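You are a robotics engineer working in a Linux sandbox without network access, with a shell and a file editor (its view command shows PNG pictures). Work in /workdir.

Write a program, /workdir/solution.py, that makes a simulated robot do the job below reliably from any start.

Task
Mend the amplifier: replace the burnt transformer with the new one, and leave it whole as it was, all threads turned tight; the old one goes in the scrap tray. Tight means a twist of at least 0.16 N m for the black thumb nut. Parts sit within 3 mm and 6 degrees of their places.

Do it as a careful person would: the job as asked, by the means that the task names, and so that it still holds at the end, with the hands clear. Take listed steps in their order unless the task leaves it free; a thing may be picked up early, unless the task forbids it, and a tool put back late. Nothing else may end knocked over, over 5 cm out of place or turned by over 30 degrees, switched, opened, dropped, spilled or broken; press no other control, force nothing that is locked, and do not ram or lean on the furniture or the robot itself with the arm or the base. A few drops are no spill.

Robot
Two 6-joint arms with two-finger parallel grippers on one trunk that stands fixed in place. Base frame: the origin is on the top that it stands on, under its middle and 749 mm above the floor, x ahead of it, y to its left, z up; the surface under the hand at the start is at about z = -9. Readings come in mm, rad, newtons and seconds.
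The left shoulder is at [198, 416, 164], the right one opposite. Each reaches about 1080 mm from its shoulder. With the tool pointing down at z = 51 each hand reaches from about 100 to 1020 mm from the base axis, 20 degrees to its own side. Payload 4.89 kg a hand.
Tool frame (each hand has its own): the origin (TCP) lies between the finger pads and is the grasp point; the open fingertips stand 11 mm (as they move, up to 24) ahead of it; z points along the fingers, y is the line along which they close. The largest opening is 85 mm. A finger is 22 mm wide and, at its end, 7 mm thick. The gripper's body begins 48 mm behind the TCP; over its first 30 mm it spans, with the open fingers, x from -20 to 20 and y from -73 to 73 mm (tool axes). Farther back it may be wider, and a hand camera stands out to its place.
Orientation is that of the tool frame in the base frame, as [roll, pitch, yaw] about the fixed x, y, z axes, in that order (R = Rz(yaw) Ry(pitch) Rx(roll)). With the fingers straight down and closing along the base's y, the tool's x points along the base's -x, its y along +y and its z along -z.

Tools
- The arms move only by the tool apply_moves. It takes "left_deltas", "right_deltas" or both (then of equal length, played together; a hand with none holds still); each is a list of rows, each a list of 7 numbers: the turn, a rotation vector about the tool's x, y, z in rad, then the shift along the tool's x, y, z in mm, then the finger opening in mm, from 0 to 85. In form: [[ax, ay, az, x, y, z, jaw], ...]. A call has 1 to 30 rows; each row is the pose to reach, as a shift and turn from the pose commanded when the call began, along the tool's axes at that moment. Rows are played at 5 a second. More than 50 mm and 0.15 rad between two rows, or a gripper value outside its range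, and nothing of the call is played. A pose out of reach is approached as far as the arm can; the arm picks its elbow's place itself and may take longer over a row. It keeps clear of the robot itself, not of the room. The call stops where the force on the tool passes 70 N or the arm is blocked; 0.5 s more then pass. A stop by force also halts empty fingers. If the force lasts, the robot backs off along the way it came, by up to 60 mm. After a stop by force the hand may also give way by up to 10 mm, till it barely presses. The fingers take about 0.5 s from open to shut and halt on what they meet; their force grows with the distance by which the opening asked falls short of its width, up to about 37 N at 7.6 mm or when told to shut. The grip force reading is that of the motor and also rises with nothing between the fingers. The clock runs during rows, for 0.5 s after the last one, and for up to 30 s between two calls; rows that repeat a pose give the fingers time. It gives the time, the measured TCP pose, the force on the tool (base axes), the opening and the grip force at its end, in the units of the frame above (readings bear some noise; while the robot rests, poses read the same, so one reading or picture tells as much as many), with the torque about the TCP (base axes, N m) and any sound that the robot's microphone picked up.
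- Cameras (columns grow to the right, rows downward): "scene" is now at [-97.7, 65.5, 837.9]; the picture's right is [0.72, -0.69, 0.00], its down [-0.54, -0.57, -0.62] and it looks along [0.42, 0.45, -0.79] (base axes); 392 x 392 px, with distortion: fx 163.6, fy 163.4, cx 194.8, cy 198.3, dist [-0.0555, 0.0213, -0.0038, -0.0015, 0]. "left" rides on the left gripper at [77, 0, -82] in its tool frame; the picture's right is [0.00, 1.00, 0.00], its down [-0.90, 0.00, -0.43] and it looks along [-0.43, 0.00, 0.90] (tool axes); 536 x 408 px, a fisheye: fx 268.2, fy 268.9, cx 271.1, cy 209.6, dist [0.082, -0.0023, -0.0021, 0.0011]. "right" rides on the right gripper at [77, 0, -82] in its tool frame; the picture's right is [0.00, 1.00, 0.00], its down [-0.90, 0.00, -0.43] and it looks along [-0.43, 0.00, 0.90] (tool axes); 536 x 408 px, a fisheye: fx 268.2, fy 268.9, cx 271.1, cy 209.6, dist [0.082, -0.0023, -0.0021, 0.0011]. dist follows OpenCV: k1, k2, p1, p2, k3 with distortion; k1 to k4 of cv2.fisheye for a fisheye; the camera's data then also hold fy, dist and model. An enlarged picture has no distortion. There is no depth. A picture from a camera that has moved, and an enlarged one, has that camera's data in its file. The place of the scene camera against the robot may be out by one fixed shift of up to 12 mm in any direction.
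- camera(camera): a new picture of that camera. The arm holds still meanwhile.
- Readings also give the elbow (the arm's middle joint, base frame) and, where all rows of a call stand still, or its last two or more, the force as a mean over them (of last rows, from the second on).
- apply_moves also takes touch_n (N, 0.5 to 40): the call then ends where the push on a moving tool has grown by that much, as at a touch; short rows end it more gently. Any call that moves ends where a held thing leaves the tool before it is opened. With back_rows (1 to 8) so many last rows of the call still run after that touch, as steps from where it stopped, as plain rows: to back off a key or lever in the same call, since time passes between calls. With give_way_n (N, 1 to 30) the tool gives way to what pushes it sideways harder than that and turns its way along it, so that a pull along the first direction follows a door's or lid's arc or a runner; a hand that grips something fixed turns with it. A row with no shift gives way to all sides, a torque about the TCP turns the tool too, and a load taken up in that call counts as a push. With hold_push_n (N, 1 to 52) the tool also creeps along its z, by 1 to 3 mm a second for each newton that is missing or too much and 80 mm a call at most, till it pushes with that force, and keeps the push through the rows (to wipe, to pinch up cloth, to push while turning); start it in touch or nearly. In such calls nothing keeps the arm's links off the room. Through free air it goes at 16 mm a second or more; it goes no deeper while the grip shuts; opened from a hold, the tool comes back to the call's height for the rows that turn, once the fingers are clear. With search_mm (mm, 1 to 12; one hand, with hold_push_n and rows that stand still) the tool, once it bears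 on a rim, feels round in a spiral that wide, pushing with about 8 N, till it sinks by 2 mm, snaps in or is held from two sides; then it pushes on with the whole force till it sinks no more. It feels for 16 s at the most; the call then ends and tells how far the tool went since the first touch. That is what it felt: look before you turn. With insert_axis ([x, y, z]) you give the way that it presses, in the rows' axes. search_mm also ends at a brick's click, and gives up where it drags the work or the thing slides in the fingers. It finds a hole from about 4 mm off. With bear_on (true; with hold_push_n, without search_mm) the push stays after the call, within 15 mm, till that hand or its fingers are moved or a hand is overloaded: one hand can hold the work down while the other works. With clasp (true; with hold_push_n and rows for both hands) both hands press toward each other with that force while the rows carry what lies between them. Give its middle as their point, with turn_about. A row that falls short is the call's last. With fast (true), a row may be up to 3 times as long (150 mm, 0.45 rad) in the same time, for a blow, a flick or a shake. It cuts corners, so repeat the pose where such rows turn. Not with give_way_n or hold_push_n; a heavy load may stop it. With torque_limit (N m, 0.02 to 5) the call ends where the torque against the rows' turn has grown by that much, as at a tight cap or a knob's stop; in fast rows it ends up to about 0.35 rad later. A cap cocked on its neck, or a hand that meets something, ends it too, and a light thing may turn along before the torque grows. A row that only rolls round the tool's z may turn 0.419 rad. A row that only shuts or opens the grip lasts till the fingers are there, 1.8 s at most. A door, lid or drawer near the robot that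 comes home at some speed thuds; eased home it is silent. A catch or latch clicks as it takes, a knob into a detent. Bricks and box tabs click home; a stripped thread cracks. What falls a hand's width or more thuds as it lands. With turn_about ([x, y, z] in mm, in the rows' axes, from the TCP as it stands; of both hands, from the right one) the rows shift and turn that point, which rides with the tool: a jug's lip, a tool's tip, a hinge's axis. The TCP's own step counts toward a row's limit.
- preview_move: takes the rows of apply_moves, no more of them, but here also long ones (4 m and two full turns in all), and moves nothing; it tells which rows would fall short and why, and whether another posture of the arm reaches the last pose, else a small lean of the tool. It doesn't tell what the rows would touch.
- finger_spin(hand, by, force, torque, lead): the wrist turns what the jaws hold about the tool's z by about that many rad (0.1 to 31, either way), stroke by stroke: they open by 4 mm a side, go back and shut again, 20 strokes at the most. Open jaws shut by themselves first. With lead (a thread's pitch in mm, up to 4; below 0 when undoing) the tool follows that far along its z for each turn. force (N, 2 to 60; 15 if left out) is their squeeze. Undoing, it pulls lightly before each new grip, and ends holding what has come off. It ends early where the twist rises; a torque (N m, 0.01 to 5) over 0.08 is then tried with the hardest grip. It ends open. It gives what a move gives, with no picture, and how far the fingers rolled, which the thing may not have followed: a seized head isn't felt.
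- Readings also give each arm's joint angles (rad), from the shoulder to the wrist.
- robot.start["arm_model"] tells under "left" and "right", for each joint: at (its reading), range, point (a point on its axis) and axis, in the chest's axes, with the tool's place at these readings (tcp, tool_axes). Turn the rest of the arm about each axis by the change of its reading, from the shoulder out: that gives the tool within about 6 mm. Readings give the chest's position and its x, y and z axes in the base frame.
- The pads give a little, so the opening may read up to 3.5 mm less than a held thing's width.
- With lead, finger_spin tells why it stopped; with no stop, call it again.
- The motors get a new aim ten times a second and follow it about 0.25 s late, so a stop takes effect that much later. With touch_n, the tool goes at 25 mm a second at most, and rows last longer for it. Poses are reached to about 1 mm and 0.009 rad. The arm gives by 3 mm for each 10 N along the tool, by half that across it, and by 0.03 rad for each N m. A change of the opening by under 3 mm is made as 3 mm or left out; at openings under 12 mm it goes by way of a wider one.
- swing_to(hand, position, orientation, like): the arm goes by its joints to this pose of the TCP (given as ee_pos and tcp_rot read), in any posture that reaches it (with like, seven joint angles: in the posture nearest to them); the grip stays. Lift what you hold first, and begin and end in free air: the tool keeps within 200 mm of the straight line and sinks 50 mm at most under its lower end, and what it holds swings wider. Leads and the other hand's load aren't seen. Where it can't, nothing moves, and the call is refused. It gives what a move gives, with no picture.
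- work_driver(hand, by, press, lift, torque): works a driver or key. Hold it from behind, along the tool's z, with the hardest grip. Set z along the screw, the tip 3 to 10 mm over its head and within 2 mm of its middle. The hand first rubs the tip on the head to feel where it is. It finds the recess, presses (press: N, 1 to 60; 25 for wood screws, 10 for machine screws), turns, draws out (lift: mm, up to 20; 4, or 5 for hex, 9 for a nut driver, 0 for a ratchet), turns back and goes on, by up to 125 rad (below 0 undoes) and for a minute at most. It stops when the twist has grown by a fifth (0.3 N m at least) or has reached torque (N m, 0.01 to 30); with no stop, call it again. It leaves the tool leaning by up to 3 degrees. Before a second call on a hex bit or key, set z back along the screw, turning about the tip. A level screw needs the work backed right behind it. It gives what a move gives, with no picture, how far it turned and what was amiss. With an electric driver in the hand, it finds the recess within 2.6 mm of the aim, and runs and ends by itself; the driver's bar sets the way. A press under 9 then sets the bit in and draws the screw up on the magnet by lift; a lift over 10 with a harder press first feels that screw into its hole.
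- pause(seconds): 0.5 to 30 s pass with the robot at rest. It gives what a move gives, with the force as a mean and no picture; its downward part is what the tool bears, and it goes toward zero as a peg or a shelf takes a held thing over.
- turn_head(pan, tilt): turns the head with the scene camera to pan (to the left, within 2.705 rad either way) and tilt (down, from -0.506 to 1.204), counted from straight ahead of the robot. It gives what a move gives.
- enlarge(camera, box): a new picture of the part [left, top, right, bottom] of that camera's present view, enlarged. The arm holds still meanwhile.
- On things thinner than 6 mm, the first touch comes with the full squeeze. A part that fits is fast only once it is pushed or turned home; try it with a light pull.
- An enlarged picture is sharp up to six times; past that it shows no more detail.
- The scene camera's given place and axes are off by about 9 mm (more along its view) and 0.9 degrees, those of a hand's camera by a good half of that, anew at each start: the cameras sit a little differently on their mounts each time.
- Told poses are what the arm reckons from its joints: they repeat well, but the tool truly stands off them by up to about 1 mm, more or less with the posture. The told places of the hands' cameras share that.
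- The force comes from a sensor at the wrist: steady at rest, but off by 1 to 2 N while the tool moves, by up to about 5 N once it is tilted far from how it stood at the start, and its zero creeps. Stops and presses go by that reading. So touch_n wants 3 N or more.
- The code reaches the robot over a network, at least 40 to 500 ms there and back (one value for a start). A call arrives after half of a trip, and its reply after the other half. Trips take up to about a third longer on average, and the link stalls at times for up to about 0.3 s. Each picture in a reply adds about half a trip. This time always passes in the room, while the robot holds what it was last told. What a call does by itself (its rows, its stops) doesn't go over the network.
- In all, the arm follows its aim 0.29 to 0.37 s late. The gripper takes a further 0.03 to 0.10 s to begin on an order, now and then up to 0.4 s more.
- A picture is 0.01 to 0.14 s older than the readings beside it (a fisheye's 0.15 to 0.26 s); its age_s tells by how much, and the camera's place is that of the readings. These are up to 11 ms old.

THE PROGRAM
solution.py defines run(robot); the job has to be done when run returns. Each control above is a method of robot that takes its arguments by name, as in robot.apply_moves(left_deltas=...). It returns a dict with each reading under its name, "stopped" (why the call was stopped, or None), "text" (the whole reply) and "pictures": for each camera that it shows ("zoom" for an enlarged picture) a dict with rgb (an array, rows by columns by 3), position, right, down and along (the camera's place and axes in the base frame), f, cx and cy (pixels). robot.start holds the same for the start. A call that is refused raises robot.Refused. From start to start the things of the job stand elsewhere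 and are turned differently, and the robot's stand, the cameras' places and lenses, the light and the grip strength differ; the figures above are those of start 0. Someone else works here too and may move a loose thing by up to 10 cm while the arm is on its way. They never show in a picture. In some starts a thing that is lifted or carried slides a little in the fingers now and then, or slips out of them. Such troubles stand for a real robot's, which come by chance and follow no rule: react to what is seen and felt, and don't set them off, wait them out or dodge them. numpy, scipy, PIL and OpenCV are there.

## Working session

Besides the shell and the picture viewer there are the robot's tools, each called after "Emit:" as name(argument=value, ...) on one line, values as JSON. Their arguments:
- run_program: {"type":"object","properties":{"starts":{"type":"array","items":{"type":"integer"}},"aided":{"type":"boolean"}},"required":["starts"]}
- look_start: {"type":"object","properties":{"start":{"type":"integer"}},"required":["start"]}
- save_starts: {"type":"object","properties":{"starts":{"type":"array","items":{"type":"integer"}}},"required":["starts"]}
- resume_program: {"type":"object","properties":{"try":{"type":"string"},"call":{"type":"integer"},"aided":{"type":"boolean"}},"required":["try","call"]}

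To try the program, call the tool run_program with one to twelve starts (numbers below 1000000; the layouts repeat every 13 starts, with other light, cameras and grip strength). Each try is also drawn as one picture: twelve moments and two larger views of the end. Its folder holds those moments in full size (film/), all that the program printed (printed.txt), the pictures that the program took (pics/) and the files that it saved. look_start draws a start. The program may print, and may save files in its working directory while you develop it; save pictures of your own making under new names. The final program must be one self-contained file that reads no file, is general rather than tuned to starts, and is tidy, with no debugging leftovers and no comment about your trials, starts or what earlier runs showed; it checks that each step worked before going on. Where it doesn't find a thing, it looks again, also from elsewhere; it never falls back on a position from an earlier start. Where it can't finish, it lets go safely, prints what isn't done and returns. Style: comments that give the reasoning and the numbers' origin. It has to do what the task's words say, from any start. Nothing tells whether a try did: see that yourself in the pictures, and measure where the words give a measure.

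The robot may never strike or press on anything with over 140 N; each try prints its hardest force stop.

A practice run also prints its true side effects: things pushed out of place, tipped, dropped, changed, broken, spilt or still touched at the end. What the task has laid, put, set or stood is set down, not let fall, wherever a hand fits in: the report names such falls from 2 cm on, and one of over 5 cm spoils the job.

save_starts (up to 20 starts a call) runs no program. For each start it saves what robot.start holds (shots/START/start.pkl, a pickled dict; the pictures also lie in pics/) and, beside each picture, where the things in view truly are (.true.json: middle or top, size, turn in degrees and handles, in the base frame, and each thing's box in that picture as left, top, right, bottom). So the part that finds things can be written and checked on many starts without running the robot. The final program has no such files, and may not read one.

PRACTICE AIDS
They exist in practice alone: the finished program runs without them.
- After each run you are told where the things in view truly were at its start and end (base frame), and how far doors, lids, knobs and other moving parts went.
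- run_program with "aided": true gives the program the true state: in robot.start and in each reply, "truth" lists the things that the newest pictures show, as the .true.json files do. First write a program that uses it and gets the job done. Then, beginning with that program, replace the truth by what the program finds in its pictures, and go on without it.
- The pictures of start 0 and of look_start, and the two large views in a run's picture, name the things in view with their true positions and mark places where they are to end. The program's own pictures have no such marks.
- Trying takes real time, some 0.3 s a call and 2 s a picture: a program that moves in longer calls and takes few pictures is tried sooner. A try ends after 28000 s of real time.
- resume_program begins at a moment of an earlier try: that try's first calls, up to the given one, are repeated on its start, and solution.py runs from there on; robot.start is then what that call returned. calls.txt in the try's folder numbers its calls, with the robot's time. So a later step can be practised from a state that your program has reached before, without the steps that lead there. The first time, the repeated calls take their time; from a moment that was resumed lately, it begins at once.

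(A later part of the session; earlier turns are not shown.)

Emit:
run_program(starts=[157,159,160,161,162,163,164,165], aided=true)

```text
start 157: the program ran to its end; ended at 848 s after 383 calls; force stops 0; side effects: none; picture: runs/033_start157/film.png
truly, at the start (base frame, mm): amplifier chassis middle [527.0, 436.0, 22.0], turned -116.0 degrees; new transformer middle [425.0, 289.0, 10.0], turned 139.0 degrees; clamp disc middle [556.0, 478.0, 36.0], turned -116.0 degrees; black thumb nut middle [556.0, 478.0, 47.0], turned -116.0 degrees; burnt transformer middle [552.0, 468.0, 19.0], turned -116.0 degrees; scrap tray top [206.0, 94.0, 1.0], turned 62.0 degrees; amplifier leaflet middle [583.0, 80.0, 127.0], turned -132.0 degrees; scrap tray middle [206.0, 94.0, 10.0], turned -118.0 degrees
truly, at the end (base frame, mm): amplifier chassis middle [527.0, 436.0, 22.0], turned -116.0 degrees; new transformer middle [552.0, 469.0, 19.0], turned -116.0 degrees; clamp disc middle [556.0, 478.0, 36.0], turned -111.0 degrees; black thumb nut middle [556.0, 479.0, 47.0], turned -172.0 degrees; burnt transformer middle [205.0, 96.0, 14.0], turned 135.0 degrees; scrap tray top [206.0, 94.0, 1.0], turned 62.0 degrees; scrap tray middle [206.0, 94.0, 10.0], turned -118.0 degrees; amplifier leaflet middle [583.0, 80.0, 127.0], turned -132.0 degrees
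The amplifier is mended and the burnt transformer is in the scrap tray.

start 159: the program ran to its end; ended at 902 s after 429 calls; force stops 0; side effects: none; picture: runs/033_start159/film.png
truly, at the start (base frame, mm): amplifier chassis middle [202.0, 623.0, 25.0], turned -84.0 degrees; new transformer middle [454.0, 556.0, 12.0], turned 124.0 degrees; clamp disc middle [205.0, 680.0, 41.0], turned -84.0 degrees; black thumb nut middle [205.0, 680.0, 54.0], turned 29.0 degrees; burnt transformer middle [206.0, 668.0, 22.0], turned -84.0 degrees; scrap tray top [152.0, 202.0, 2.0], turned 96.0 degrees; scrap tray middle [152.0, 202.0, 10.0], turned -84.0 degrees; amplifier leaflet middle [614.0, 334.0, 127.0], turned -96.0 degrees
truly, at the end (base frame, mm): amplifier chassis middle [201.0, 624.0, 25.0], turned -84.0 degrees; new transformer middle [205.0, 670.0, 22.0], turned -84.0 degrees; clamp disc middle [205.0, 681.0, 41.0], turned -99.0 degrees; black thumb nut middle [204.0, 681.0, 53.0], turned 32.0 degrees; burnt transformer middle [150.0, 205.0, 16.0], turned 151.0 degrees; scrap tray top [152.0, 202.0, 2.0], turned 96.0 degrees; scrap tray middle [152.0, 202.0, 10.0], turned -84.0 degrees; dimmer switch middle [251.0, -394.0, 26.0], turned -85.0 degrees; blue battery middle [245.0, -469.0, 15.0], turned -89.0 degrees; lantern deck middle [366.0, -514.0, 17.0], turned -80.0 degrees; blue battery middle [239.0, -539.0, 15.0], turned 77.0 degrees
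The amplifier is mended and the burnt transformer is in the scrap tray.

start 160: the program ran to its end; ended at 919 s after 453 calls; force stops 0; side effects: none; picture: runs/033_start160/film.png
truly, at the start (base frame, mm): amplifier chassis middle [475.0, 475.0, 24.0], turned -139.0 degrees; new transformer middle [397.0, 250.0, 11.0], turned -98.0 degrees; clamp disc middle [522.0, 504.0, 39.0], turned -139.0 degrees; black thumb nut middle [522.0, 504.0, 50.0], turned -139.0 degrees; burnt transformer middle [513.0, 497.0, 21.0], turned -139.0 degrees; scrap tray top [287.0, 124.0, 1.0], turned 37.0 degrees; amplifier leaflet middle [589.0, 164.0, 123.0], turned -134.0 degrees; scrap tray middle [287.0, 124.0, 9.0], turned -143.0 degrees
truly, at the end (base frame, mm): amplifier chassis middle [475.0, 476.0, 24.0], turned -139.0 degrees; new transformer middle [513.0, 497.0, 21.0], turned -140.0 degrees; clamp disc middle [522.0, 505.0, 39.0], turned -125.0 degrees; black thumb nut middle [521.0, 505.0, 50.0], turned -86.0 degrees; burnt transformer middle [287.0, 129.0, 15.0], turned 150.0 degrees; scrap tray top [287.0, 124.0, 1.0], turned 37.0 degrees; scrap tray middle [287.0, 124.0, 9.0], turned -143.0 degrees; amplifier leaflet middle [589.0, 164.0, 123.0], turned -134.0 degrees
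The amplifier is mended and the burnt transformer is in the scrap tray.

start 161: the program ran to its end; ended at 979 s after 561 calls; force stops 0; side effects: none; picture: runs/033_start161/film.png
truly, at the start (base frame, mm): amplifier chassis middle [458.0, 522.0, 25.0], turned -87.0 degrees; new transformer middle [229.0, 356.0, 12.0], turned -88.0 degrees; clamp disc middle [464.0, 579.0, 41.0], turned -87.0 degrees; black thumb nut middle [464.0, 579.0, 54.0], turned 94.0 degrees; burnt transformer middle [465.0, 568.0, 22.0], turned -87.0 degrees; scrap tray top [282.0, 122.0, 2.0], turned -135.0 degrees; amplifier leaflet middle [591.0, 167.0, 127.0], turned -134.0 degrees; scrap tray middle [282.0, 122.0, 10.0], turned 45.0 degrees
truly, at the end (base frame, mm): amplifier chassis middle [456.0, 523.0, 25.0], turned -86.0 degrees; new transformer middle [462.0, 569.0, 22.0], turned -87.0 degrees; clamp disc middle [461.0, 580.0, 41.0], turned -73.0 degrees; black thumb nut middle [461.0, 580.0, 53.0], turned 12.0 degrees; burnt transformer middle [282.0, 126.0, 16.0], turned 150.0 degrees; scrap tray top [282.0, 122.0, 2.0], turned -135.0 degrees; scrap tray middle [282.0, 122.0, 10.0], turned 45.0 degrees; amplifier leaflet middle [591.0, 167.0, 127.0], turned -134.0 degrees
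The amplifier is mended and the burnt transformer is in the scrap tray.

start 162: the program ran to its end; ended at 895 s after 479 calls; force stops 0; side effects: none; picture: runs/033_start162/film.png
truly, at the start (base frame, mm): amplifier chassis middle [293.0, 590.0, 18.0], turned -145.0 degrees; new transformer middle [286.0, 331.0, 5.0], turned 111.0 degrees; clamp disc middle [342.0, 615.0, 33.0], turned -145.0 degrees; black thumb nut middle [342.0, 615.0, 45.0], turned 13.0 degrees; burnt transformer middle [333.0, 608.0, 15.0], turned -145.0 degrees; scrap tray top [258.0, 160.0, -5.0], turned 88.0 degrees; amplifier leaflet middle [562.0, 297.0, 119.0], turned -84.0 degrees; scrap tray middle [258.0, 160.0, 4.0], turned -92.0 degrees
truly, at the end (base frame, mm): amplifier chassis middle [294.0, 590.0, 18.0], turned -145.0 degrees; new transformer middle [334.0, 608.0, 15.0], turned -145.0 degrees; clamp disc middle [343.0, 614.0, 33.0], turned -139.0 degrees; black thumb nut middle [343.0, 614.0, 44.0], turned -133.0 degrees; burnt transformer middle [258.0, 163.0, 9.0], turned 151.0 degrees; scrap tray top [258.0, 160.0, -5.0], turned 88.0 degrees; scrap tray middle [258.0, 160.0, 4.0], turned -92.0 degrees; amplifier leaflet middle [562.0, 297.0, 119.0], turned -84.0 degrees; dimmer switch middle [206.0, -442.0, 17.0], turned -86.0 degrees; blue battery middle [198.0, -517.0, 8.0], turned -90.0 degrees
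The amplifier is mended and the burnt transformer is in the scrap tray.

start 163: the program ran to its end; ended at 814 s after 376 calls; force stops 0; side effects: none; picture: runs/033_start163/film.png
truly, at the start (base frame, mm): amplifier chassis middle [484.0, 511.0, 25.0], turned 163.0 degrees; new transformer middle [383.0, 280.0, 12.0], turned -46.0 degrees; clamp disc middle [536.0, 486.0, 42.0], turned 163.0 degrees; black thumb nut middle [536.0, 486.0, 55.0], turned 24.0 degrees; burnt transformer middle [525.0, 489.0, 23.0], turned 163.0 degrees; scrap tray top [246.0, 80.0, 2.0], turned 24.0 degrees; amplifier leaflet middle [641.0, 166.0, 123.0], turned -137.0 degrees; scrap tray middle [246.0, 80.0, 10.0], turned -156.0 degrees
truly, at the end (base frame, mm): amplifier chassis middle [484.0, 511.0, 25.0], turned 163.0 degrees; new transformer middle [525.0, 489.0, 23.0], turned 163.0 degrees; clamp disc middle [536.0, 486.0, 42.0], turned 159.0 degrees; black thumb nut middle [536.0, 485.0, 54.0], turned 90.0 degrees; burnt transformer middle [244.0, 82.0, 16.0], turned 134.0 degrees; scrap tray top [246.0, 80.0, 2.0], turned 24.0 degrees; scrap tray middle [246.0, 80.0, 10.0], turned -156.0 degrees; amplifier leaflet middle [641.0, 166.0, 123.0], turned -137.0 degrees
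The amplifier is mended and the burnt transformer is in the scrap tray.

start 164: the program ran to its end; ended at 925 s after 493 calls; force stops 0; side effects: none; picture: runs/033_start164/film.png
truly, at the start (base frame, mm): amplifier chassis middle [194.0, 685.0, 22.0], turned -34.0 degrees; new transformer middle [225.0, 444.0, 9.0], turned -74.0 degrees; clamp disc middle [153.0, 723.0, 38.0], turned -34.0 degrees; black thumb nut middle [153.0, 723.0, 51.0], turned 157.0 degrees; burnt transformer middle [163.0, 717.0, 19.0], turned -34.0 degrees; scrap tray top [279.0, 284.0, -1.0], turned 96.0 degrees; scrap tray middle [279.0, 284.0, 7.0], turned -84.0 degrees
truly, at the end (base frame, mm): amplifier chassis middle [194.0, 684.0, 22.0], turned -33.0 degrees; new transformer middle [162.0, 715.0, 19.0], turned -33.0 degrees; clamp disc middle [152.0, 722.0, 38.0], turned -36.0 degrees; black thumb nut middle [152.0, 722.0, 50.0], turned -91.0 degrees; burnt transformer middle [279.0, 283.0, 13.0], turned -180.0 degrees; scrap tray top [279.0, 284.0, -1.0], turned 96.0 degrees; scrap tray middle [279.0, 284.0, 7.0], turned -84.0 degrees; dimmer switch middle [261.0, -388.0, 21.0], turned -81.0 degrees; amplifier leaflet middle [568.0, 524.0, 125.0], turned -86.0 degrees; blue battery middle [260.0, -463.0, 12.0], turned -85.0 degrees; lantern deck middle [384.0, -500.0, 11.0], turned -76.0 degrees; blue battery middle [259.0, -533.0, 12.0], turned 81.0 degrees
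The amplifier is mended and the burnt transformer is in the scrap tray.

start 165: the program ran to its end; ended at 1039 s after 543 calls; force stops 0; side effects: none; picture: runs/033_start165/film.png
truly, at the start (base frame, mm): amplifier chassis middle [236.0, 675.0, 20.0], turned -138.0 degrees; new transformer middle [235.0, 473.0, 8.0], turned -23.0 degrees; clamp disc middle [279.0, 703.0, 34.0], turned -138.0 degrees; black thumb nut middle [279.0, 703.0, 45.0], turned -138.0 degrees; burnt transformer middle [271.0, 696.0, 17.0], turned -138.0 degrees; scrap tray top [255.0, 270.0, -1.0], turned 94.0 degrees; lantern deck middle [281.0, -490.0, 13.0], turned -81.0 degrees; dimmer switch middle [169.0, -367.0, 23.0], turned -86.0 degrees
truly, at the end (base frame, mm): amplifier chassis middle [236.0, 674.0, 20.0], turned -138.0 degrees; new transformer middle [271.0, 696.0, 17.0], turned -138.0 degrees; clamp disc middle [279.0, 702.0, 34.0], turned -122.0 degrees; black thumb nut middle [279.0, 703.0, 45.0], turned 154.0 degrees; burnt transformer middle [255.0, 270.0, 12.0], turned 177.0 degrees; scrap tray top [255.0, 270.0, -1.0], turned 94.0 degrees; scrap tray middle [255.0, 270.0, 6.0], turned -86.0 degrees; amplifier leaflet middle [497.0, 342.0, 123.0], turned -85.0 degrees; dimmer switch middle [169.0, -367.0, 23.0], turned -86.0 degrees; blue battery middle [161.0, -442.0, 12.0], turned -90.0 degrees; lantern deck middle [281.0, -490.0, 13.0], turned -81.0 degrees; blue battery middle [153.0, -511.0, 12.0], turned 76.0 degrees
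The amplifier is mended and the burnt transformer is in the scrap tray.
```

```bash
cd /workdir && ls && cat build && grep -n "0.8 or more" -B12 -A14 src/4_scene.py; ./py dev/lint.py; ./hs 033 | tail -30
```

```text
__pycache__
build
dev
hs
lg
pics
py
runs
shots
solution.py
src
start0
#!/bin/bash
cd /workdir; cat src/[1-9]*.py > solution.py; [ "$1" = final ] || cat dev/tail.py >> solution.py
[ "$1" = inject ] && sed -i "s/^INJECT = 0.0/INJECT = ${2:-0.3}/" solution.py
[ -f "$1" ] && cat $1 >> solution.py
python3 -m py_compile solution.py && wc -l solution.py
34-    def matches(self, view, body):
35-        """Check by its colours what edges can't tell: which transformer it is, or which side of the disc."""
36-        eye = body.inward(view.eye)
37-        if len(view.edges(body)[0]) < 0.5 * len(body.shape.edges(eye, 1.5)[0]):
38-            return False    # a mostly hidden body fits any stray edge
39-        # Seen edge on, its rings fit any straight edge, so the rim's two ends have to show as well.
40-        if abs(unit(eye)[2]) < 0.5 and view.agreement(body.shaped(Shape(walls=self.shape.walls)), give=0.5) < 0.18:
41-            return False
42-        # A tilted face may lie in shade; but then only the part that fell can lie so.
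43-        slope, underside = np.sin(body.pose.tilt), eye[2] < self.band
44-        face = self.height * (not underside) * UP
45-        if self.keyed and slope < 0.5:
46:            # Red against blue, the new winding is 0.8 or more up on its hub, the burnt one 0.3 at most.
47-            # That is read on its shoulder, since the flat top may glare.
48-            shoulder, hub = (sample(view.image, view.project(body.outward(ring))) @ [1, 0, -1]
49-                             for ring in (26 * CIRCLE + abs(face - 2 * UP), 7.5 * CIRCLE + face))
50-            return (np.percentile(shoulder, 70) - np.median(hub) > 0.5) == self.orange
51-        if self.shape is DISC and self.fallen and slope < 0.2:
52-            # Its steel side is as bright as what is round it, its rubber side 0.6 less.
53-            shade = sample(view.image, view.project(body.outward(12 * CIRCLE + face)))
54-            return (np.percentile(view.image, 75) - np.median(shade) > 0.3) == underside
55-        return True
56-
57-    def measure(self, body, views):
58-        """Fit it to two close views. Gives the body, or None."""
59-        bodies = [triangulate(start, views) for start in self.either_way_up(body)]
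60-        bodies = [body for body in bodies if body.score > SURE and self.matches(views[0], body)]
undefined names {}
undefined attrs {}
unused defs ['run']
unused globals []
long lines []
== 033_start157: ?chassis ?new C.thumb C.clamp S B.new B.clamp B.thumb T 
== 033_start159: ?chassis ?new C.thumb C.clamp S [burnt transformer slipped] S B.new B.clamp B.thumb T 
== 033_start160: ?chassis ?new C.thumb C.clamp [clamp disc slipped] C.clamp [clamp disc slipped] C.clamp S B.new B.clamp B.thumb T 
== 033_start161: ?chassis ?new C.thumb C.clamp S B.new C.new [new transformer slipped] B.new C.new B.new [new transformer slipped] B.new B.clamp B.thumb T 
== 033_start162: ?chassis ?new C.thumb C.clamp S B.new ?clamp B.clamp B.thumb ?thumb B.thumb C.thumb B.thumb T 
== 033_start163: ?chassis ?new C.thumb C.clamp S B.new B.clamp B.thumb T 
== 033_start164: ?chassis ?new C.thumb C.clamp S [burnt transformer slipped] S B.new C.new B.new B.clamp B.thumb T 
== 033_start165: ?chassis ?new C.thumb C.clamp S B.new C.new [new transformer slipped] B.new C.new B.new B.clamp [clamp disc slipped] B.clamp B.thumb T 
```

```bash
cd /workdir && wc -l src/* && cat src/1_geometry.py src/2_vision.py
```

```text
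  279 src/1_geometry.py
  291 src/2_vision.py
  116 src/3_arm.py
  256 src/4_scene.py
  760 src/5_job.py
 1702 total
"""Mend the amplifier: swap its burnt transformer for the new one.

The transformer sits on a stud, under a clamp disc and a thumb nut, with its plug
in a socket. The left hand takes nut and disc off and parks them on the bench, sets
the burnt transformer down in the scrap tray, and builds the stack up again with the
new one. Things are found by fitting their edges to the hand camera's pictures, anew
before each grip and each setting down, since they may have been moved or have slid.

Lengths are in mm and angles in rad, in the base frame unless something else is said.
"""
from functools import partial
from itertools import product

import cv2
import numpy as np
from scipy.optimize import least_squares
from scipy.spatial.transform import Rotation

# ---------------------------------------------------------------- geometry

UP = np.array([0.0, 0.0, 1.0])
FLAT = np.array([1.0, 1.0, 0.0])


def norm(v):
    return np.linalg.norm(v, axis=-1)


def unit(v):
    return v / (norm(v)[..., None] + 1e-12)


def heading(angle):
    return np.stack([np.cos(angle), np.sin(angle), 0.0 * angle], axis=-1)


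CIRCLE = heading(np.arange(36) * np.pi / 18)


def bearing(v):
    return np.arctan2(v[1], v[0])


def wrap(angle):
    return (angle + np.pi) % (2 * np.pi) - np.pi


def turn(vector):
    return Rotation.from_rotvec(vector).as_matrix()


def down(yaw, lean=0.0):
    """Fingers down, the camera facing along `yaw`, the wrist leaning that way by `lean`."""
    return turn(yaw * UP) @ turn([0, np.pi + lean, 0])


class Pose:
    """A place and a set of axes."""

    def __init__(self, p, R=None):
        self.p = np.array(p, float)
        self.R = np.eye(3) if R is None else R

    def __mul__(self, other):
        return Pose(self.p + self.R @ other.p, self.R @ other.R)

    def __add__(self, shift):
        return Pose(self.p + shift, self.R)

    def inverse(self):
        return Pose(-self.p @ self.R, self.R.T)

    def outward(self, points):
        return points @ self.R.T + self.p

    def inward(self, points):
        return (points - self.p) @ self.R

    def at_height(self, z):
        return Pose(self.p * FLAT + z * UP, self.R)

    def levelled(self):
        """The nearest pose with its z axis plumb, either way up."""
        return Pose(self.p, turn(self.yaw * UP) @ turn([np.pi * (self.axis[2] < 0), 0, 0]))

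    @property
    def axis(self):
        return self.R[:, 2]

    @property
    def yaw(self):
        return bearing(self.R[:, 0])

    @property
    def tilt(self):
        return np.arccos(np.clip(self.R[2, 2], -1, 1))


class Shape:
    """A thing as rings and drums round its z axis, boxes and lines.

    Rings (radius, z) and lines (from, to) are edges that show in a picture. Drums
    (radius, foot, top) and boxes (corner, corner) hide what lies behind them, and
    walls are the drums whose sides show as an outline.
    """

    def __init__(self, rings=(), lines=(), walls=(), drums=(), boxes=()):
        self.rings = np.reshape(rings, (-1, 2)).astype(float)
        self.lines = np.reshape(lines, (-1, 2, 3)).astype(float)
        self.walls = np.reshape(walls, (-1, 3)).astype(float)
        self.drums = np.reshape(drums, (-1, 3)).astype(float)
        self.boxes = np.reshape(boxes, (-1, 2, 3)).astype(float)

    def __add__(self, other):
        return Shape(**{key: np.concatenate([value, vars(other)[key]])
                        for key, value in vars(self).items()})

    def raised(self, z):
        return Shape(self.rings + [0, z], self.lines + z * UP, self.walls + [0, z, z],
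                     self.drums + [0, z, z], self.boxes + z * UP)

    def round(self):
        """The edges that look the same however the thing is turned about its axis."""
        return Shape(self.rings, (), self.walls, self.drums)

    def straight(self):
        """The edges that tell how it is turned."""
        return Shape((), self.lines, (), [*self.walls, *self.drums], self.boxes)

    def corners(self):
        """Points that span the shape."""
        rims = [radius * CIRCLE + z * UP for radius, *ends in [*self.walls, *self.drums] for z in ends]
        return np.concatenate(rims + [list(product(*box.T)) for box in self.boxes])

    def edges(self, eye, spacing):
        """Points along the edges that can be seen from `eye`, and their directions."""
        points, ways = [], []
        for radius, z in self.rings:
            angles = np.linspace(0, 2 * np.pi, int(2 * np.pi * (radius + 4) / spacing), False)
            # Left out: what is seen end on, and a wall's rounded border where that faces the eye.
            facing = heading(angles) @ unit(eye) * (radius in self.walls[:, 0])
            angles = angles[(abs(heading(angles + np.pi / 2) @ unit(eye)) < 0.8) & (facing < 0.7)]
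            points.append(radius * heading(angles) + z * UP)
            ways.append(heading(angles + np.pi / 2))
        lines = list(self.lines)
        for radius, foot, top in self.walls:
            if norm(eye[:2]) > radius + 0.15 * abs(eye[2]):
                for side in (-1, 1):
                    rim = radius * heading(bearing(eye) + side * np.arccos(radius / norm(eye[:2])))
                    lines.append((rim + foot * UP, rim + top * UP))
        for start, end in lines:
            count = int(1.5 * norm(end - start) / spacing) + 1
            points.append(start + np.outer((np.arange(count) + 1) / (count + 1), end - start))
            ways.append(np.tile(unit(end - start), (count, 1)))
        points, ways = np.concatenate(points), np.concatenate(ways)
        seen = ~self.hides(points, eye, -0.1)
        return points[seen], ways[seen]

    def hides(self, points, eye, margin):
        """Which points lie behind the shape, grown by `margin`, as seen from `eye`."""
        rays = eye - points + 1e-9
        hidden = np.zeros(len(points), bool)
        nearest = -(points * rays)[:, :2].sum(1) / (rays[:, :2] ** 2).sum(1)
        for radius, foot, top in np.concatenate([self.walls, self.drums]):
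            ends = (np.array([[foot - margin], [top + margin]]) - points[:, 2]) / rays[:, 2]
            enter, leave = np.maximum(ends.min(0), 0), np.minimum(ends.max(0), 1)
            closest = points + np.clip(nearest, enter, leave)[:, None] * rays
            # An edge that lies within one of the thing's own drums is that of a recess in its nearer face.
            recess = (margin < 0) & (enter == 0) & (norm(points[:, :2]) < radius + margin)
            recess &= (2 * points[:, 2] > foot + top) == (rays[:, 2] > 0)
            hidden |= (enter < leave) & (norm(closest[:, :2]) < radius + margin) & ~recess
        for low, high in self.boxes:
            ends = (np.array([low - margin, high + margin])[:, None] - points) / rays
            hidden |= np.maximum(ends.min(0).max(1), 0) < np.minimum(ends.max(0).min(1), 1)
        return hidden

    def distance(self, points):
        """How far each point is from the shape; below 0 inside it."""
        gaps = [np.maximum(low - points, points - high) for low, high in self.boxes]
        for radius, foot, top in np.concatenate([self.walls, self.drums]):
            gaps.append(np.c_[norm(points[:, :2]) - radius, foot - points[:, 2], points[:, 2] - top])
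        return np.min([norm(np.maximum(gap, 0)) + np.minimum(gap.max(1), 0) for gap in gaps], 0)


def outline(z, *corners):
    return [((*start, z), (*end, z)) for start, end in zip(corners, corners[1:])]


# The parts at scale 1, as triangulated from close pictures. z counts from a part's foot
# and x points to the plug. They share one scale, which the program measures.
NUT = Shape(rings=[(12.7, 12.8), (11.8, 13.7), (3.3, 13.7), (12.7, 5.5), (11.8, 4.7), (6.4, 4.7), (6.1, 0), (4.2, 0)],
            walls=[(12.7, 5.5, 12.8), (6.4, 0.6, 4.7)], drums=[(11.8, 4.7, 13.7), (5.8, 0, 0.6)])
DISC = Shape(rings=[(21.2, 7.7), (20.4, 8.7), (3.6, 8.7), (21.2, 3.7), (20.3, 0), (4.8, 0)],
             walls=[(21.2, 3.7, 7.7)], drums=[(20.4, 7.7, 8.7), (20.3, 0, 3.7)])
TRANSFORMER = Shape(
    rings=[(27.9, 23.2), (24.1, 27.1), (13.45, 27.1), (10.9, 25.5), (3.8, 25.5),
           (27.9, 3.7), (24.1, 0), (13.45, 0), (10.9, 1.6), (3.8, 1.6)],
    walls=[(27.9, 3.7, 23.2)], drums=[(24.1, 0, 27.1)],
    lines=outline(14.1, (36.9, -8.5), (50.4, -8.5), (50.4, 8.5), (36.9, 8.5), (36.9, -8.5))  # plug
    + outline(12, (29, -5.6), (36, -5.6)) + outline(12, (29, 5.6), (36, 5.6)),               # wires
    boxes=[((36.9, -8.5, 1), (50.4, 8.5, 14.1)), ((27, -5.6, 11), (37, 5.6, 12))])
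# The chassis counts from the seat: the middle of the pad that the transformer rests on.
STUD_TIP, FLOOR, FEET = 42.3, -2.0, -9.6
CHASSIS_MIDDLE = np.array([45.0, 0.0, 8.0])
CHASSIS = Shape(
    rings=[(25.8, 0), (2, STUD_TIP)], walls=[(3, 0, STUD_TIP - 1)],
    lines=outline(7.7, (35.9, -12.2), (53.8, -12.2), (53.8, 12.2), (35.9, 12.2))             # socket
    + outline(7.9, (35.9, -10.4), (51.7, -10.4), (51.7, 10.4), (35.9, 10.4))
    + outline(-1, (68.5, -55), (68.5, -12)) + outline(-1, (68.5, 12), (68.5, 55)),           # board
    boxes=[((36, -12.2, FLOOR), (53.8, 12.2, 7.7)),                                          # socket
           ((-62, -81, FEET), (167, -77, 31)), ((-62, 74, FEET), (167, 77, 31)),             # panels
           ((-63, -81, FEET), (-60, 77, 8)), ((164, -81, FEET), (167, 77, 8)),               # end walls
           ((-62, -81, FEET), (167, 77, FLOOR)), ((55, -97, 0), (152, -80, 26)),             # floor, knobs
           ((78, 37, 0), (152, 58, 33)), ((95, 6, 0), (138, 24, 31))])                       # fins, capacitors


def fingertip(opening):
    """How far the fingertips stand ahead of the TCP: they swing forward as they shut."""
    return float(np.interp(opening, [0, 27, 45, 60, 73, 85], [24, 23.3, 21, 18, 15, 11]))


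def gripper_shape(opening):
    """Pads, finger links and palm in the tool frame, for what they hide from the camera."""
    inner, tip = opening / 2, fingertip(opening)
    boxes = [((-38, -45, -120), (38, 45, -66))]
    for x, y, z in ((11, (inner, inner + 8), (tip - 38, tip)),
                    (8, (inner, inner + 16), (tip - 50, tip - 12)),
                    (17, (inner + 3, inner + 32), (-80, tip - 38))):
        boxes += [((-x, y[0], z[0]), (x, y[1], z[1])), ((-x, -y[1], z[0]), (x, -y[0], z[1]))]
    return Shape(boxes=boxes)


def gripper_balls(opening, shut):
    """Balls (x, y, z, radius) round the hand while it closes from `opening` to `shut`."""
    y, tip = opening / 2, fingertip(shut)
    finger = np.array([(-7, y + 4, tip - 4, 4), (7, y + 4, tip - 4, 4), (0, y + 5, tip - 22, 12),
                       (0, y + 12, tip - 55, 21), (0, 50, -65, 24)])
    palm_camera_flange = [(0, 0, -100, 45), (85, 0, -95, 32), (0, 0, -170, 50)]
    return np.concatenate([finger, finger * [1, -1, 1, 1], palm_camera_flange])


class Body:
    """A shape of some scale at some pose, and how well a picture agreed with that."""

    def __init__(self, shape, pose, scale=1.0, score=0.0):
        self.shape, self.pose, self.scale, self.score = shape, pose, scale, score

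    def shaped(self, shape):
        return Body(shape, self.pose, self.scale, self.score)

    def posed(self, pose):
        return Body(self.shape, pose, self.scale, self.score)

    def resting(self, spot):
        """A copy, turned as it is, with its middle over the spot and its lowest point at that height."""
        low, high = self.bounds()
        return self.posed(self.pose + (spot - (low + high) / 2 * FLAT - low * UP))

    def bounds(self):
        points = self.outward(self.shape.corners())
        return points.min(0), points.max(0)

    def spun(self, degrees):
        """Copies turned about the body's own axis."""
        return [self.posed(Pose(self.pose.p, self.pose.R @ turn(angle * UP))) for angle in np.radians(degrees)]

    def outward(self, points):
        return self.pose.outward(np.asarray(points) * self.scale)

    def inward(self, points):
        return self.pose.inward(points) / self.scale

    def hides(self, points, eye, margin):
        return self.shape.hides(self.inward(points), self.inward(eye), margin)

    def distance(self, points):
        return self.shape.distance(self.inward(points)) * self.scale


# ---------------------------------------------------------------- vision

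CAMERA = Pose([77, 0, -82], np.array([[0, -0.903, -0.43], [1, 0, 0], [0, -0.43, 0.903]]))
MOUNT_SPREAD = np.repeat([5.0, 0.01], 3)    # a hand camera is about 5 mm and half a degree off
NUDGES = (-3, -1.5, 0, 1.5, 3)              # degrees: the edges of a socket's wall lie 2.3 apart
SURE = 0.5      # a thing agrees with its picture by 0.7 or so, chance edges by 0.3


class Hitch(Exception):
    """A step didn't work out, and may after a fresh look."""


def sample(image, pixels):
    grid = np.asarray(pixels, np.float32)
    if grid.ndim == 2:
        return sample(image, grid[:, None])[:, 0]
    return cv2.remap(image, grid, None, cv2.INTER_LINEAR, borderMode=cv2.BORDER_REPLICATE)


def edge_field(image):
    """Each pixel's edge normal as a complex number of twice its angle and of size 0 to 1.

    Doubling the angle makes light-on-dark and dark-on-light alike, which the shiny
    disc needs. The size saturates at a change of about 1 % a pixel, just over the grain,
    so that the faint edges of the black parts count as much as bright ones.
    """
    slope = (cv2.Sobel(image, -1, 1, 0) + 1j * cv2.Sobel(image, -1, 0, 1)) / 8
    return ((slope ** 2).mean(2) / ((abs(slope) ** 2).mean(2) + 0.01 ** 2)).astype(np.complex64)


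def level_grid(middle, half, step):
    """A level square of points round `middle`: rows go along y and columns along x."""
    offsets = step * np.arange(-round(half / step), round(half / step) + 1)
    x, y = np.meshgrid(offsets, offsets)
    return np.dstack([x, y, 0 * x]) + middle


class View:
    """One picture of the hand camera.

    `mount` is shared by all views: the shift and turn, in the tool frame, by which the
    camera sits off its told place. `blockers` are the hand and what it holds.
    """

    def __init__(self, picture, tool, mount, blockers):
        self.picture, self.tool, self.mount, self.blockers = picture, tool, mount, blockers
        # In logarithms an edge is as strong in shade as in light; the 20 damps dark grain.
        self.image = cv2.GaussianBlur(np.log(picture["rgb"].astype(np.float32) + 20), (0, 0), 0.8)
        self.field = edge_field(self.image)
        self.bench_tint = None

    @property
    def eye(self):
        return self.picture["position"] + self.tool.R @ self.mount[:3]

    def project(self, points):
        lens = self.picture
        axes = np.column_stack([lens["right"], lens["down"], lens["along"]])
        rays = (points - self.eye) @ (turn(self.tool.R @ self.mount[3:]) @ axes)
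        if lens.get("model") == "fisheye":
            angle = np.arctan2(norm(rays[..., :2]), rays[..., 2])
            radius = angle * np.polyval([*lens["dist"][::-1], 1], np.minimum(angle, 1.4) ** 2)
            plane = unit(rays[..., :2]) * radius[..., None]
        else:
            plane = rays[..., :2] / np.maximum(rays[..., 2:], 1)
        return plane * [lens["f"], lens.get("fy", lens["f"])] + [lens["cx"], lens["cy"]]

    def shows(self, points):
        """Which points lie within the picture and not behind the hand."""
        pixels = self.project(points)
        seen = ((pixels > 3) & (pixels < np.array(self.field.shape[::-1]) - 4)).all(1)
        # Till the mount is measured, the hand may show up to 8 mm off its reckoned outline.
        for body in self.blockers:
            seen &= ~body.hides(points, self.eye, 1.5 if self.mount.any() else 8)
        return seen

    def shown(self, grid):
        """The same for a grid of points; every fourth one is enough to tell."""
        sparse = grid[::4, ::4]
        seen = self.shows(sparse.reshape(-1, 3)).reshape(sparse.shape[:2])
        return np.kron(seen, np.ones((4, 4), bool))[:len(grid), :len(grid)]

    def plan(self, grid):
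        """The picture redrawn on a level grid, as if seen from straight above."""
        pixels_a_step = norm(grid[0, 1] - grid[0, 0]) * self.picture["f"] / abs(self.eye - grid[0, 0])[2]
        smooth = cv2.GaussianBlur(self.image, (0, 0), 0.5 * min(pixels_a_step, 8))
        return sample(smooth, self.project(grid))

    def tint(self, points):
        """Warmth (red against green) and greenness (green against both others) at the points."""
        rgb = cv2.GaussianBlur(self.picture["rgb"].astype(np.float32), (0, 0), 1.2)
        red, green, blue = np.moveaxis(np.log(sample(rgb, self.project(points)) + 8), -1, 0)
        return np.stack([red - green, green - (red + blue) / 2], axis=-1)

    def edges(self, body, others=()):
        """A body's edge points that this view shows: in its own frame, in pixels, and their normals."""
        local, ways = body.shape.edges(body.inward(self.eye), 1.5)
        points = body.outward(local)
        seen = self.shows(points)
        for other in others:
            if other is not body:
                seen &= ~other.hides(points, self.eye, 0.3)
        pixels = self.project(points)
        along = unit(self.project(body.outward(local + 0.1 * ways)) - pixels)
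        return local[seen], pixels[seen], (along[:, ::-1] * [1, -1])[seen]

    def snap(self, pixels, normals, reach):
        """The strongest edge near each pixel along its normal, and a weight for how clear it is."""
        steps = np.arange(-reach - 1, reach + 1.1, 0.5)
        profile = sample(self.image, pixels[:, None] + steps[:, None] * normals[:, None])
        slope, steps = norm(profile[:, 2:] - profile[:, :-2]), steps[2:-2]
        before, here, after = slope[:, :-2], slope[:, 1:-1], slope[:, 2:]
        peaks = np.where((here >= before) & (here > after), here, 0)
        best = np.arange(len(pixels)), np.argmax(np.sqrt(peaks) * np.exp(-(steps / reach) ** 2), 1)
        bend = np.minimum(before[best] - 2 * here[best] + after[best], -1e-6)
        offset = steps[best[1]] + 0.25 * np.clip((before[best] - after[best]) / bend, -1, 1)
        return pixels + offset[:, None] * normals, peaks[best] ** 2 / (peaks[best] ** 2 + 0.04 ** 2)

    def agreement(self, body, others=(), give=0.0):
        """1 where the picture has all of a body's edges, about 0 where it has only chance ones.

        With `give`, an edge that far beside its place counts too.
        """
        _, pixels, normals = self.edges(body, others)
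        if not len(pixels):
            return 0.0
        reach = round(give * self.picture["f"] / norm(self.eye - body.pose.p))
        pixels = pixels[:, None] + np.arange(-reach, reach + 1)[:, None] * normals[:, None]
        column, row = np.clip(np.round(pixels).astype(int), 0, np.array(self.field.shape[::-1]) - 1).T
        votes = (self.field[row, column] * (normals[:, 0] - 1j * normals[:, 1]) ** 2).real.max(0)
        return votes.sum() / (len(votes) + 15)      # a handful of points proves nothing


def agreement(body, views, others=(), give=0.0):
    return np.mean([view.agreement(body, others, give) for view in views])


def guesses(view, bodies, half, step, count):
    """The places within `half` of the given bodies at which one of them best fits the picture.

    The bodies are one thing in several postures or sizes. Each of its edge points votes
    through the picture as redrawn at that point's height, so perspective is allowed for.
    """
    middle = bodies[0].pose.p * FLAT
    extent = max(norm(body.pose.p * FLAT - middle) + 75 * body.scale for body in bodies)
    size, rim = 2 * round(half / step) + 1, round(extent / step)
    levels, found = {}, []
    for body in bodies:
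        local, ways = body.shape.round().edges(body.inward(view.eye), 3.0)
        points, ways = body.outward(local), ways @ body.pose.R.T
        rays = points - view.eye
        ways = unit((ways - rays * (ways[:, 2] / rays[:, 2])[:, None])[:, :2])
        votes = np.zeros((size, size), np.complex64)
        for point, way in zip(points, ways):
            level = round(point[2] / step)
            if level not in levels:
                grid = level_grid(middle + level * step * UP, (size // 2 + rim) * step, step)
                levels[level] = edge_field(view.plan(grid)) * view.shown(grid)
            column, row = np.round((point - middle)[:2] / step).astype(int) + rim
            votes -= levels[level][row:row + size, column:column + size] * complex(way[0], -way[1]) ** 2
        votes = votes.real / len(points)
        for _ in range(count):
            _, score, _, cell = cv2.minMaxLoc(votes)
            cv2.circle(votes, cell, round(10 / step), -1.0, -1)
            shift = step * (np.array([*cell, size // 2]) - size // 2)
            found.append(Body(body.shape, body.pose + shift, body.scale, score))
    return sorted(found, key=lambda body: -body.score)


def fit(bodies, views, slack, rescale=0.0, remount=False, reach=2.0):
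    """Shift and turn the bodies till their edges lie on those of the pictures.

    `slack` tells how far each may be off along and about its own axes, `rescale` the same
    for their common scale. With `remount` the camera's mount is fitted too. Edges are
    sought within `reach` at first, then ever closer.
    """
    mount, count = views[0].mount, 6 * len(bodies)
    spread = np.r_[np.broadcast_to(slack, (len(bodies), 6)).ravel(), rescale, MOUNT_SPREAD * remount]
    free = spread > 0

    def placed(x):
        change = np.zeros(len(spread))
        change[free] = x * spread[free]
        if remount:
            mount[:] = change[-6:]
        return [Body(body.shape, body.pose * Pose(step[:3], turn(step[3:])), body.scale * (1 + change[count]))
                for body, step in zip(bodies, change[:count].reshape(-1, 6))]

    def misfit(x):
        moved = placed(x)
        gaps = [((view.project(moved[index].outward(local)) - pixels) * normals).sum(1) * weight
                for view, index, local, pixels, normals, weight in matches]
        return np.concatenate([x, *gaps])

    x = np.r_[np.zeros(count + 1), mount][free] / spread[free]
    for within in np.geomspace(reach, 0.5, round(2 + reach)):
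        now, matches = placed(x), []
        for view in views:
            for index, body in enumerate(now):
                local, pixels, normals = view.edges(body, now)
                if len(local):
                    pixels_a_mm = view.picture["f"] / norm(view.eye - body.pose.p)
                    pixels, weight = view.snap(pixels, normals, max(2, round(within * pixels_a_mm)))
                    matches.append((view, index, local, pixels, normals, weight))
        x = least_squares(misfit, x, loss="soft_l1", f_scale=0.5, max_nfev=15).x
    now = placed(x)
    for body in now:
        body.score = agreement(body, views, now)
    return now


def best_fit(starts, views, slack, rescale=0.0, reach=2.0):
    """Fit from several starts, since a fit can catch on an edge next to the right one."""
    fits = [fit([start], views, slack, rescale, reach=reach)[0] for start in starts]
    return max(fits, key=lambda body: body.score)


def find_round(view, bodies, half, slack, rescale=0.0, step=0.7):
    """The best fit of a thing's round edges within `half` of the given postures.

    The edges of the nearest posture have to be right to about `step`.
    """
    shape = bodies[0].shape
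    starts = [guess.shaped(shape.round()) for guess in guesses(view, bodies, half, step, 1)]
    # The votes are coarse, so the runners-up are picked by the full picture.
    starts[3:] = sorted(starts[3:], key=lambda body: -view.agreement(body, give=0.3 * step))
    return best_fit(starts[:4 + len(bodies) // 25], [view], [*slack, 0], rescale, 1 + 1.5 * step).shaped(shape)


def find_turn(body, views, slack, rescale=0.0, within=180):
    """Turn a body about its axis, by up to `within` degrees, till its straight edges fit too."""
    shape = body.shape
    if not len(shape.lines):
        return body
    body = max(body.shaped(shape.straight()).spun(np.arange(-within, within, 1.5)),
               key=lambda body: agreement(body, views, give=0.7))
    body = best_fit(body.shaped(shape).spun(NUDGES), views, [*slack, 0.05], rescale)
    # It is only as sure as the weaker of its place and its turn.
    body.score = min(body.score, agreement(body.shaped(shape.straight()), views) + 0.1)
    return body


def triangulate(body, views):
    """Fit a body that was found in the first of two views to both: one alone hardly shows depth or tilt."""
    shape, ray = body.shape, unit(body.pose.p - views[0].eye)
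    body = max((body.shaped(shape.round()).posed(body.pose + depth * ray) for depth in range(-14, 15)),
               key=lambda body: agreement(body, views, give=0.5))
    tilted, = fit([body], views, (*LOOSE, 0))
    flat, = fit([body.posed(body.pose.levelled())], views, (3, 3, 3, 0, 0, 0))
    # A free tilt always fits a little better, so it has to earn its place.
    if tilted.score > flat.score + 0.05:
        return find_turn(tilted.shaped(shape), views, LOOSE)
    return find_turn(flat.shaped(shape), views, LEVEL)


def calibrate(views, stack, nut_height):
    """Fit the camera's mount to close views of the stack from several sides.

    Gives the stack without its nut, and the nut, which may sit short of tight.
    """
    whole = stack.shape + NUT.raised(nut_height)
    marks = np.array([(0, 0, 50), (40, 0, 10), (-20, 25, 25), (-20, -25, 25)])
    seen = []
    for view in views:
        # With the mount unknown the stack may seem up to 12 % nearer or farther than it is.
        ray = stack.outward(nut_height * UP) - view.eye
        depths = [Body(whole, stack.pose + k * ray, stack.scale) for k in np.linspace(-0.12, 0.12, 9)]
        body, = fit(guesses(view, depths, 25, 0.8, 1)[:1], [view], [5, 5, 5, 0.02, 0.02, 0.03])
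        if body.score > SURE:
            seen.append((view, view.project(body.outward(marks))))
    if len(seen) < len(views) - 1:
        raise Hitch("the stack doesn't show in the close pictures")

    def placed(x):
        views[0].mount[:] = x[:6]
        return Body(stack.shape, stack.pose * Pose(x[6:9], turn(x[9] * UP)), stack.scale + x[10])

    def misfit(x):
        points = placed(x).outward(marks)
        gaps = [(view.project(points) - pixels).ravel() for view, pixels in seen]
        return np.concatenate([x[:6] / MOUNT_SPREAD, *gaps])

    stack = placed(least_squares(misfit, np.zeros(11), x_scale="jac").x)
    nut = Body(NUT, stack.pose + nut_height * stack.scale * UP, stack.scale)
    views = [view for view, _ in seen]
    both = fit([stack, nut], views, [(3, 3, 3, 0, 0, 0.05), (3, 3, 3, 0, 0, 0)], 0.03, remount=True)
    if min(view.agreement(both[0], both) for view in views) < SURE:
        raise Hitch("the close pictures of the stack don't agree with each other")
    return both
```

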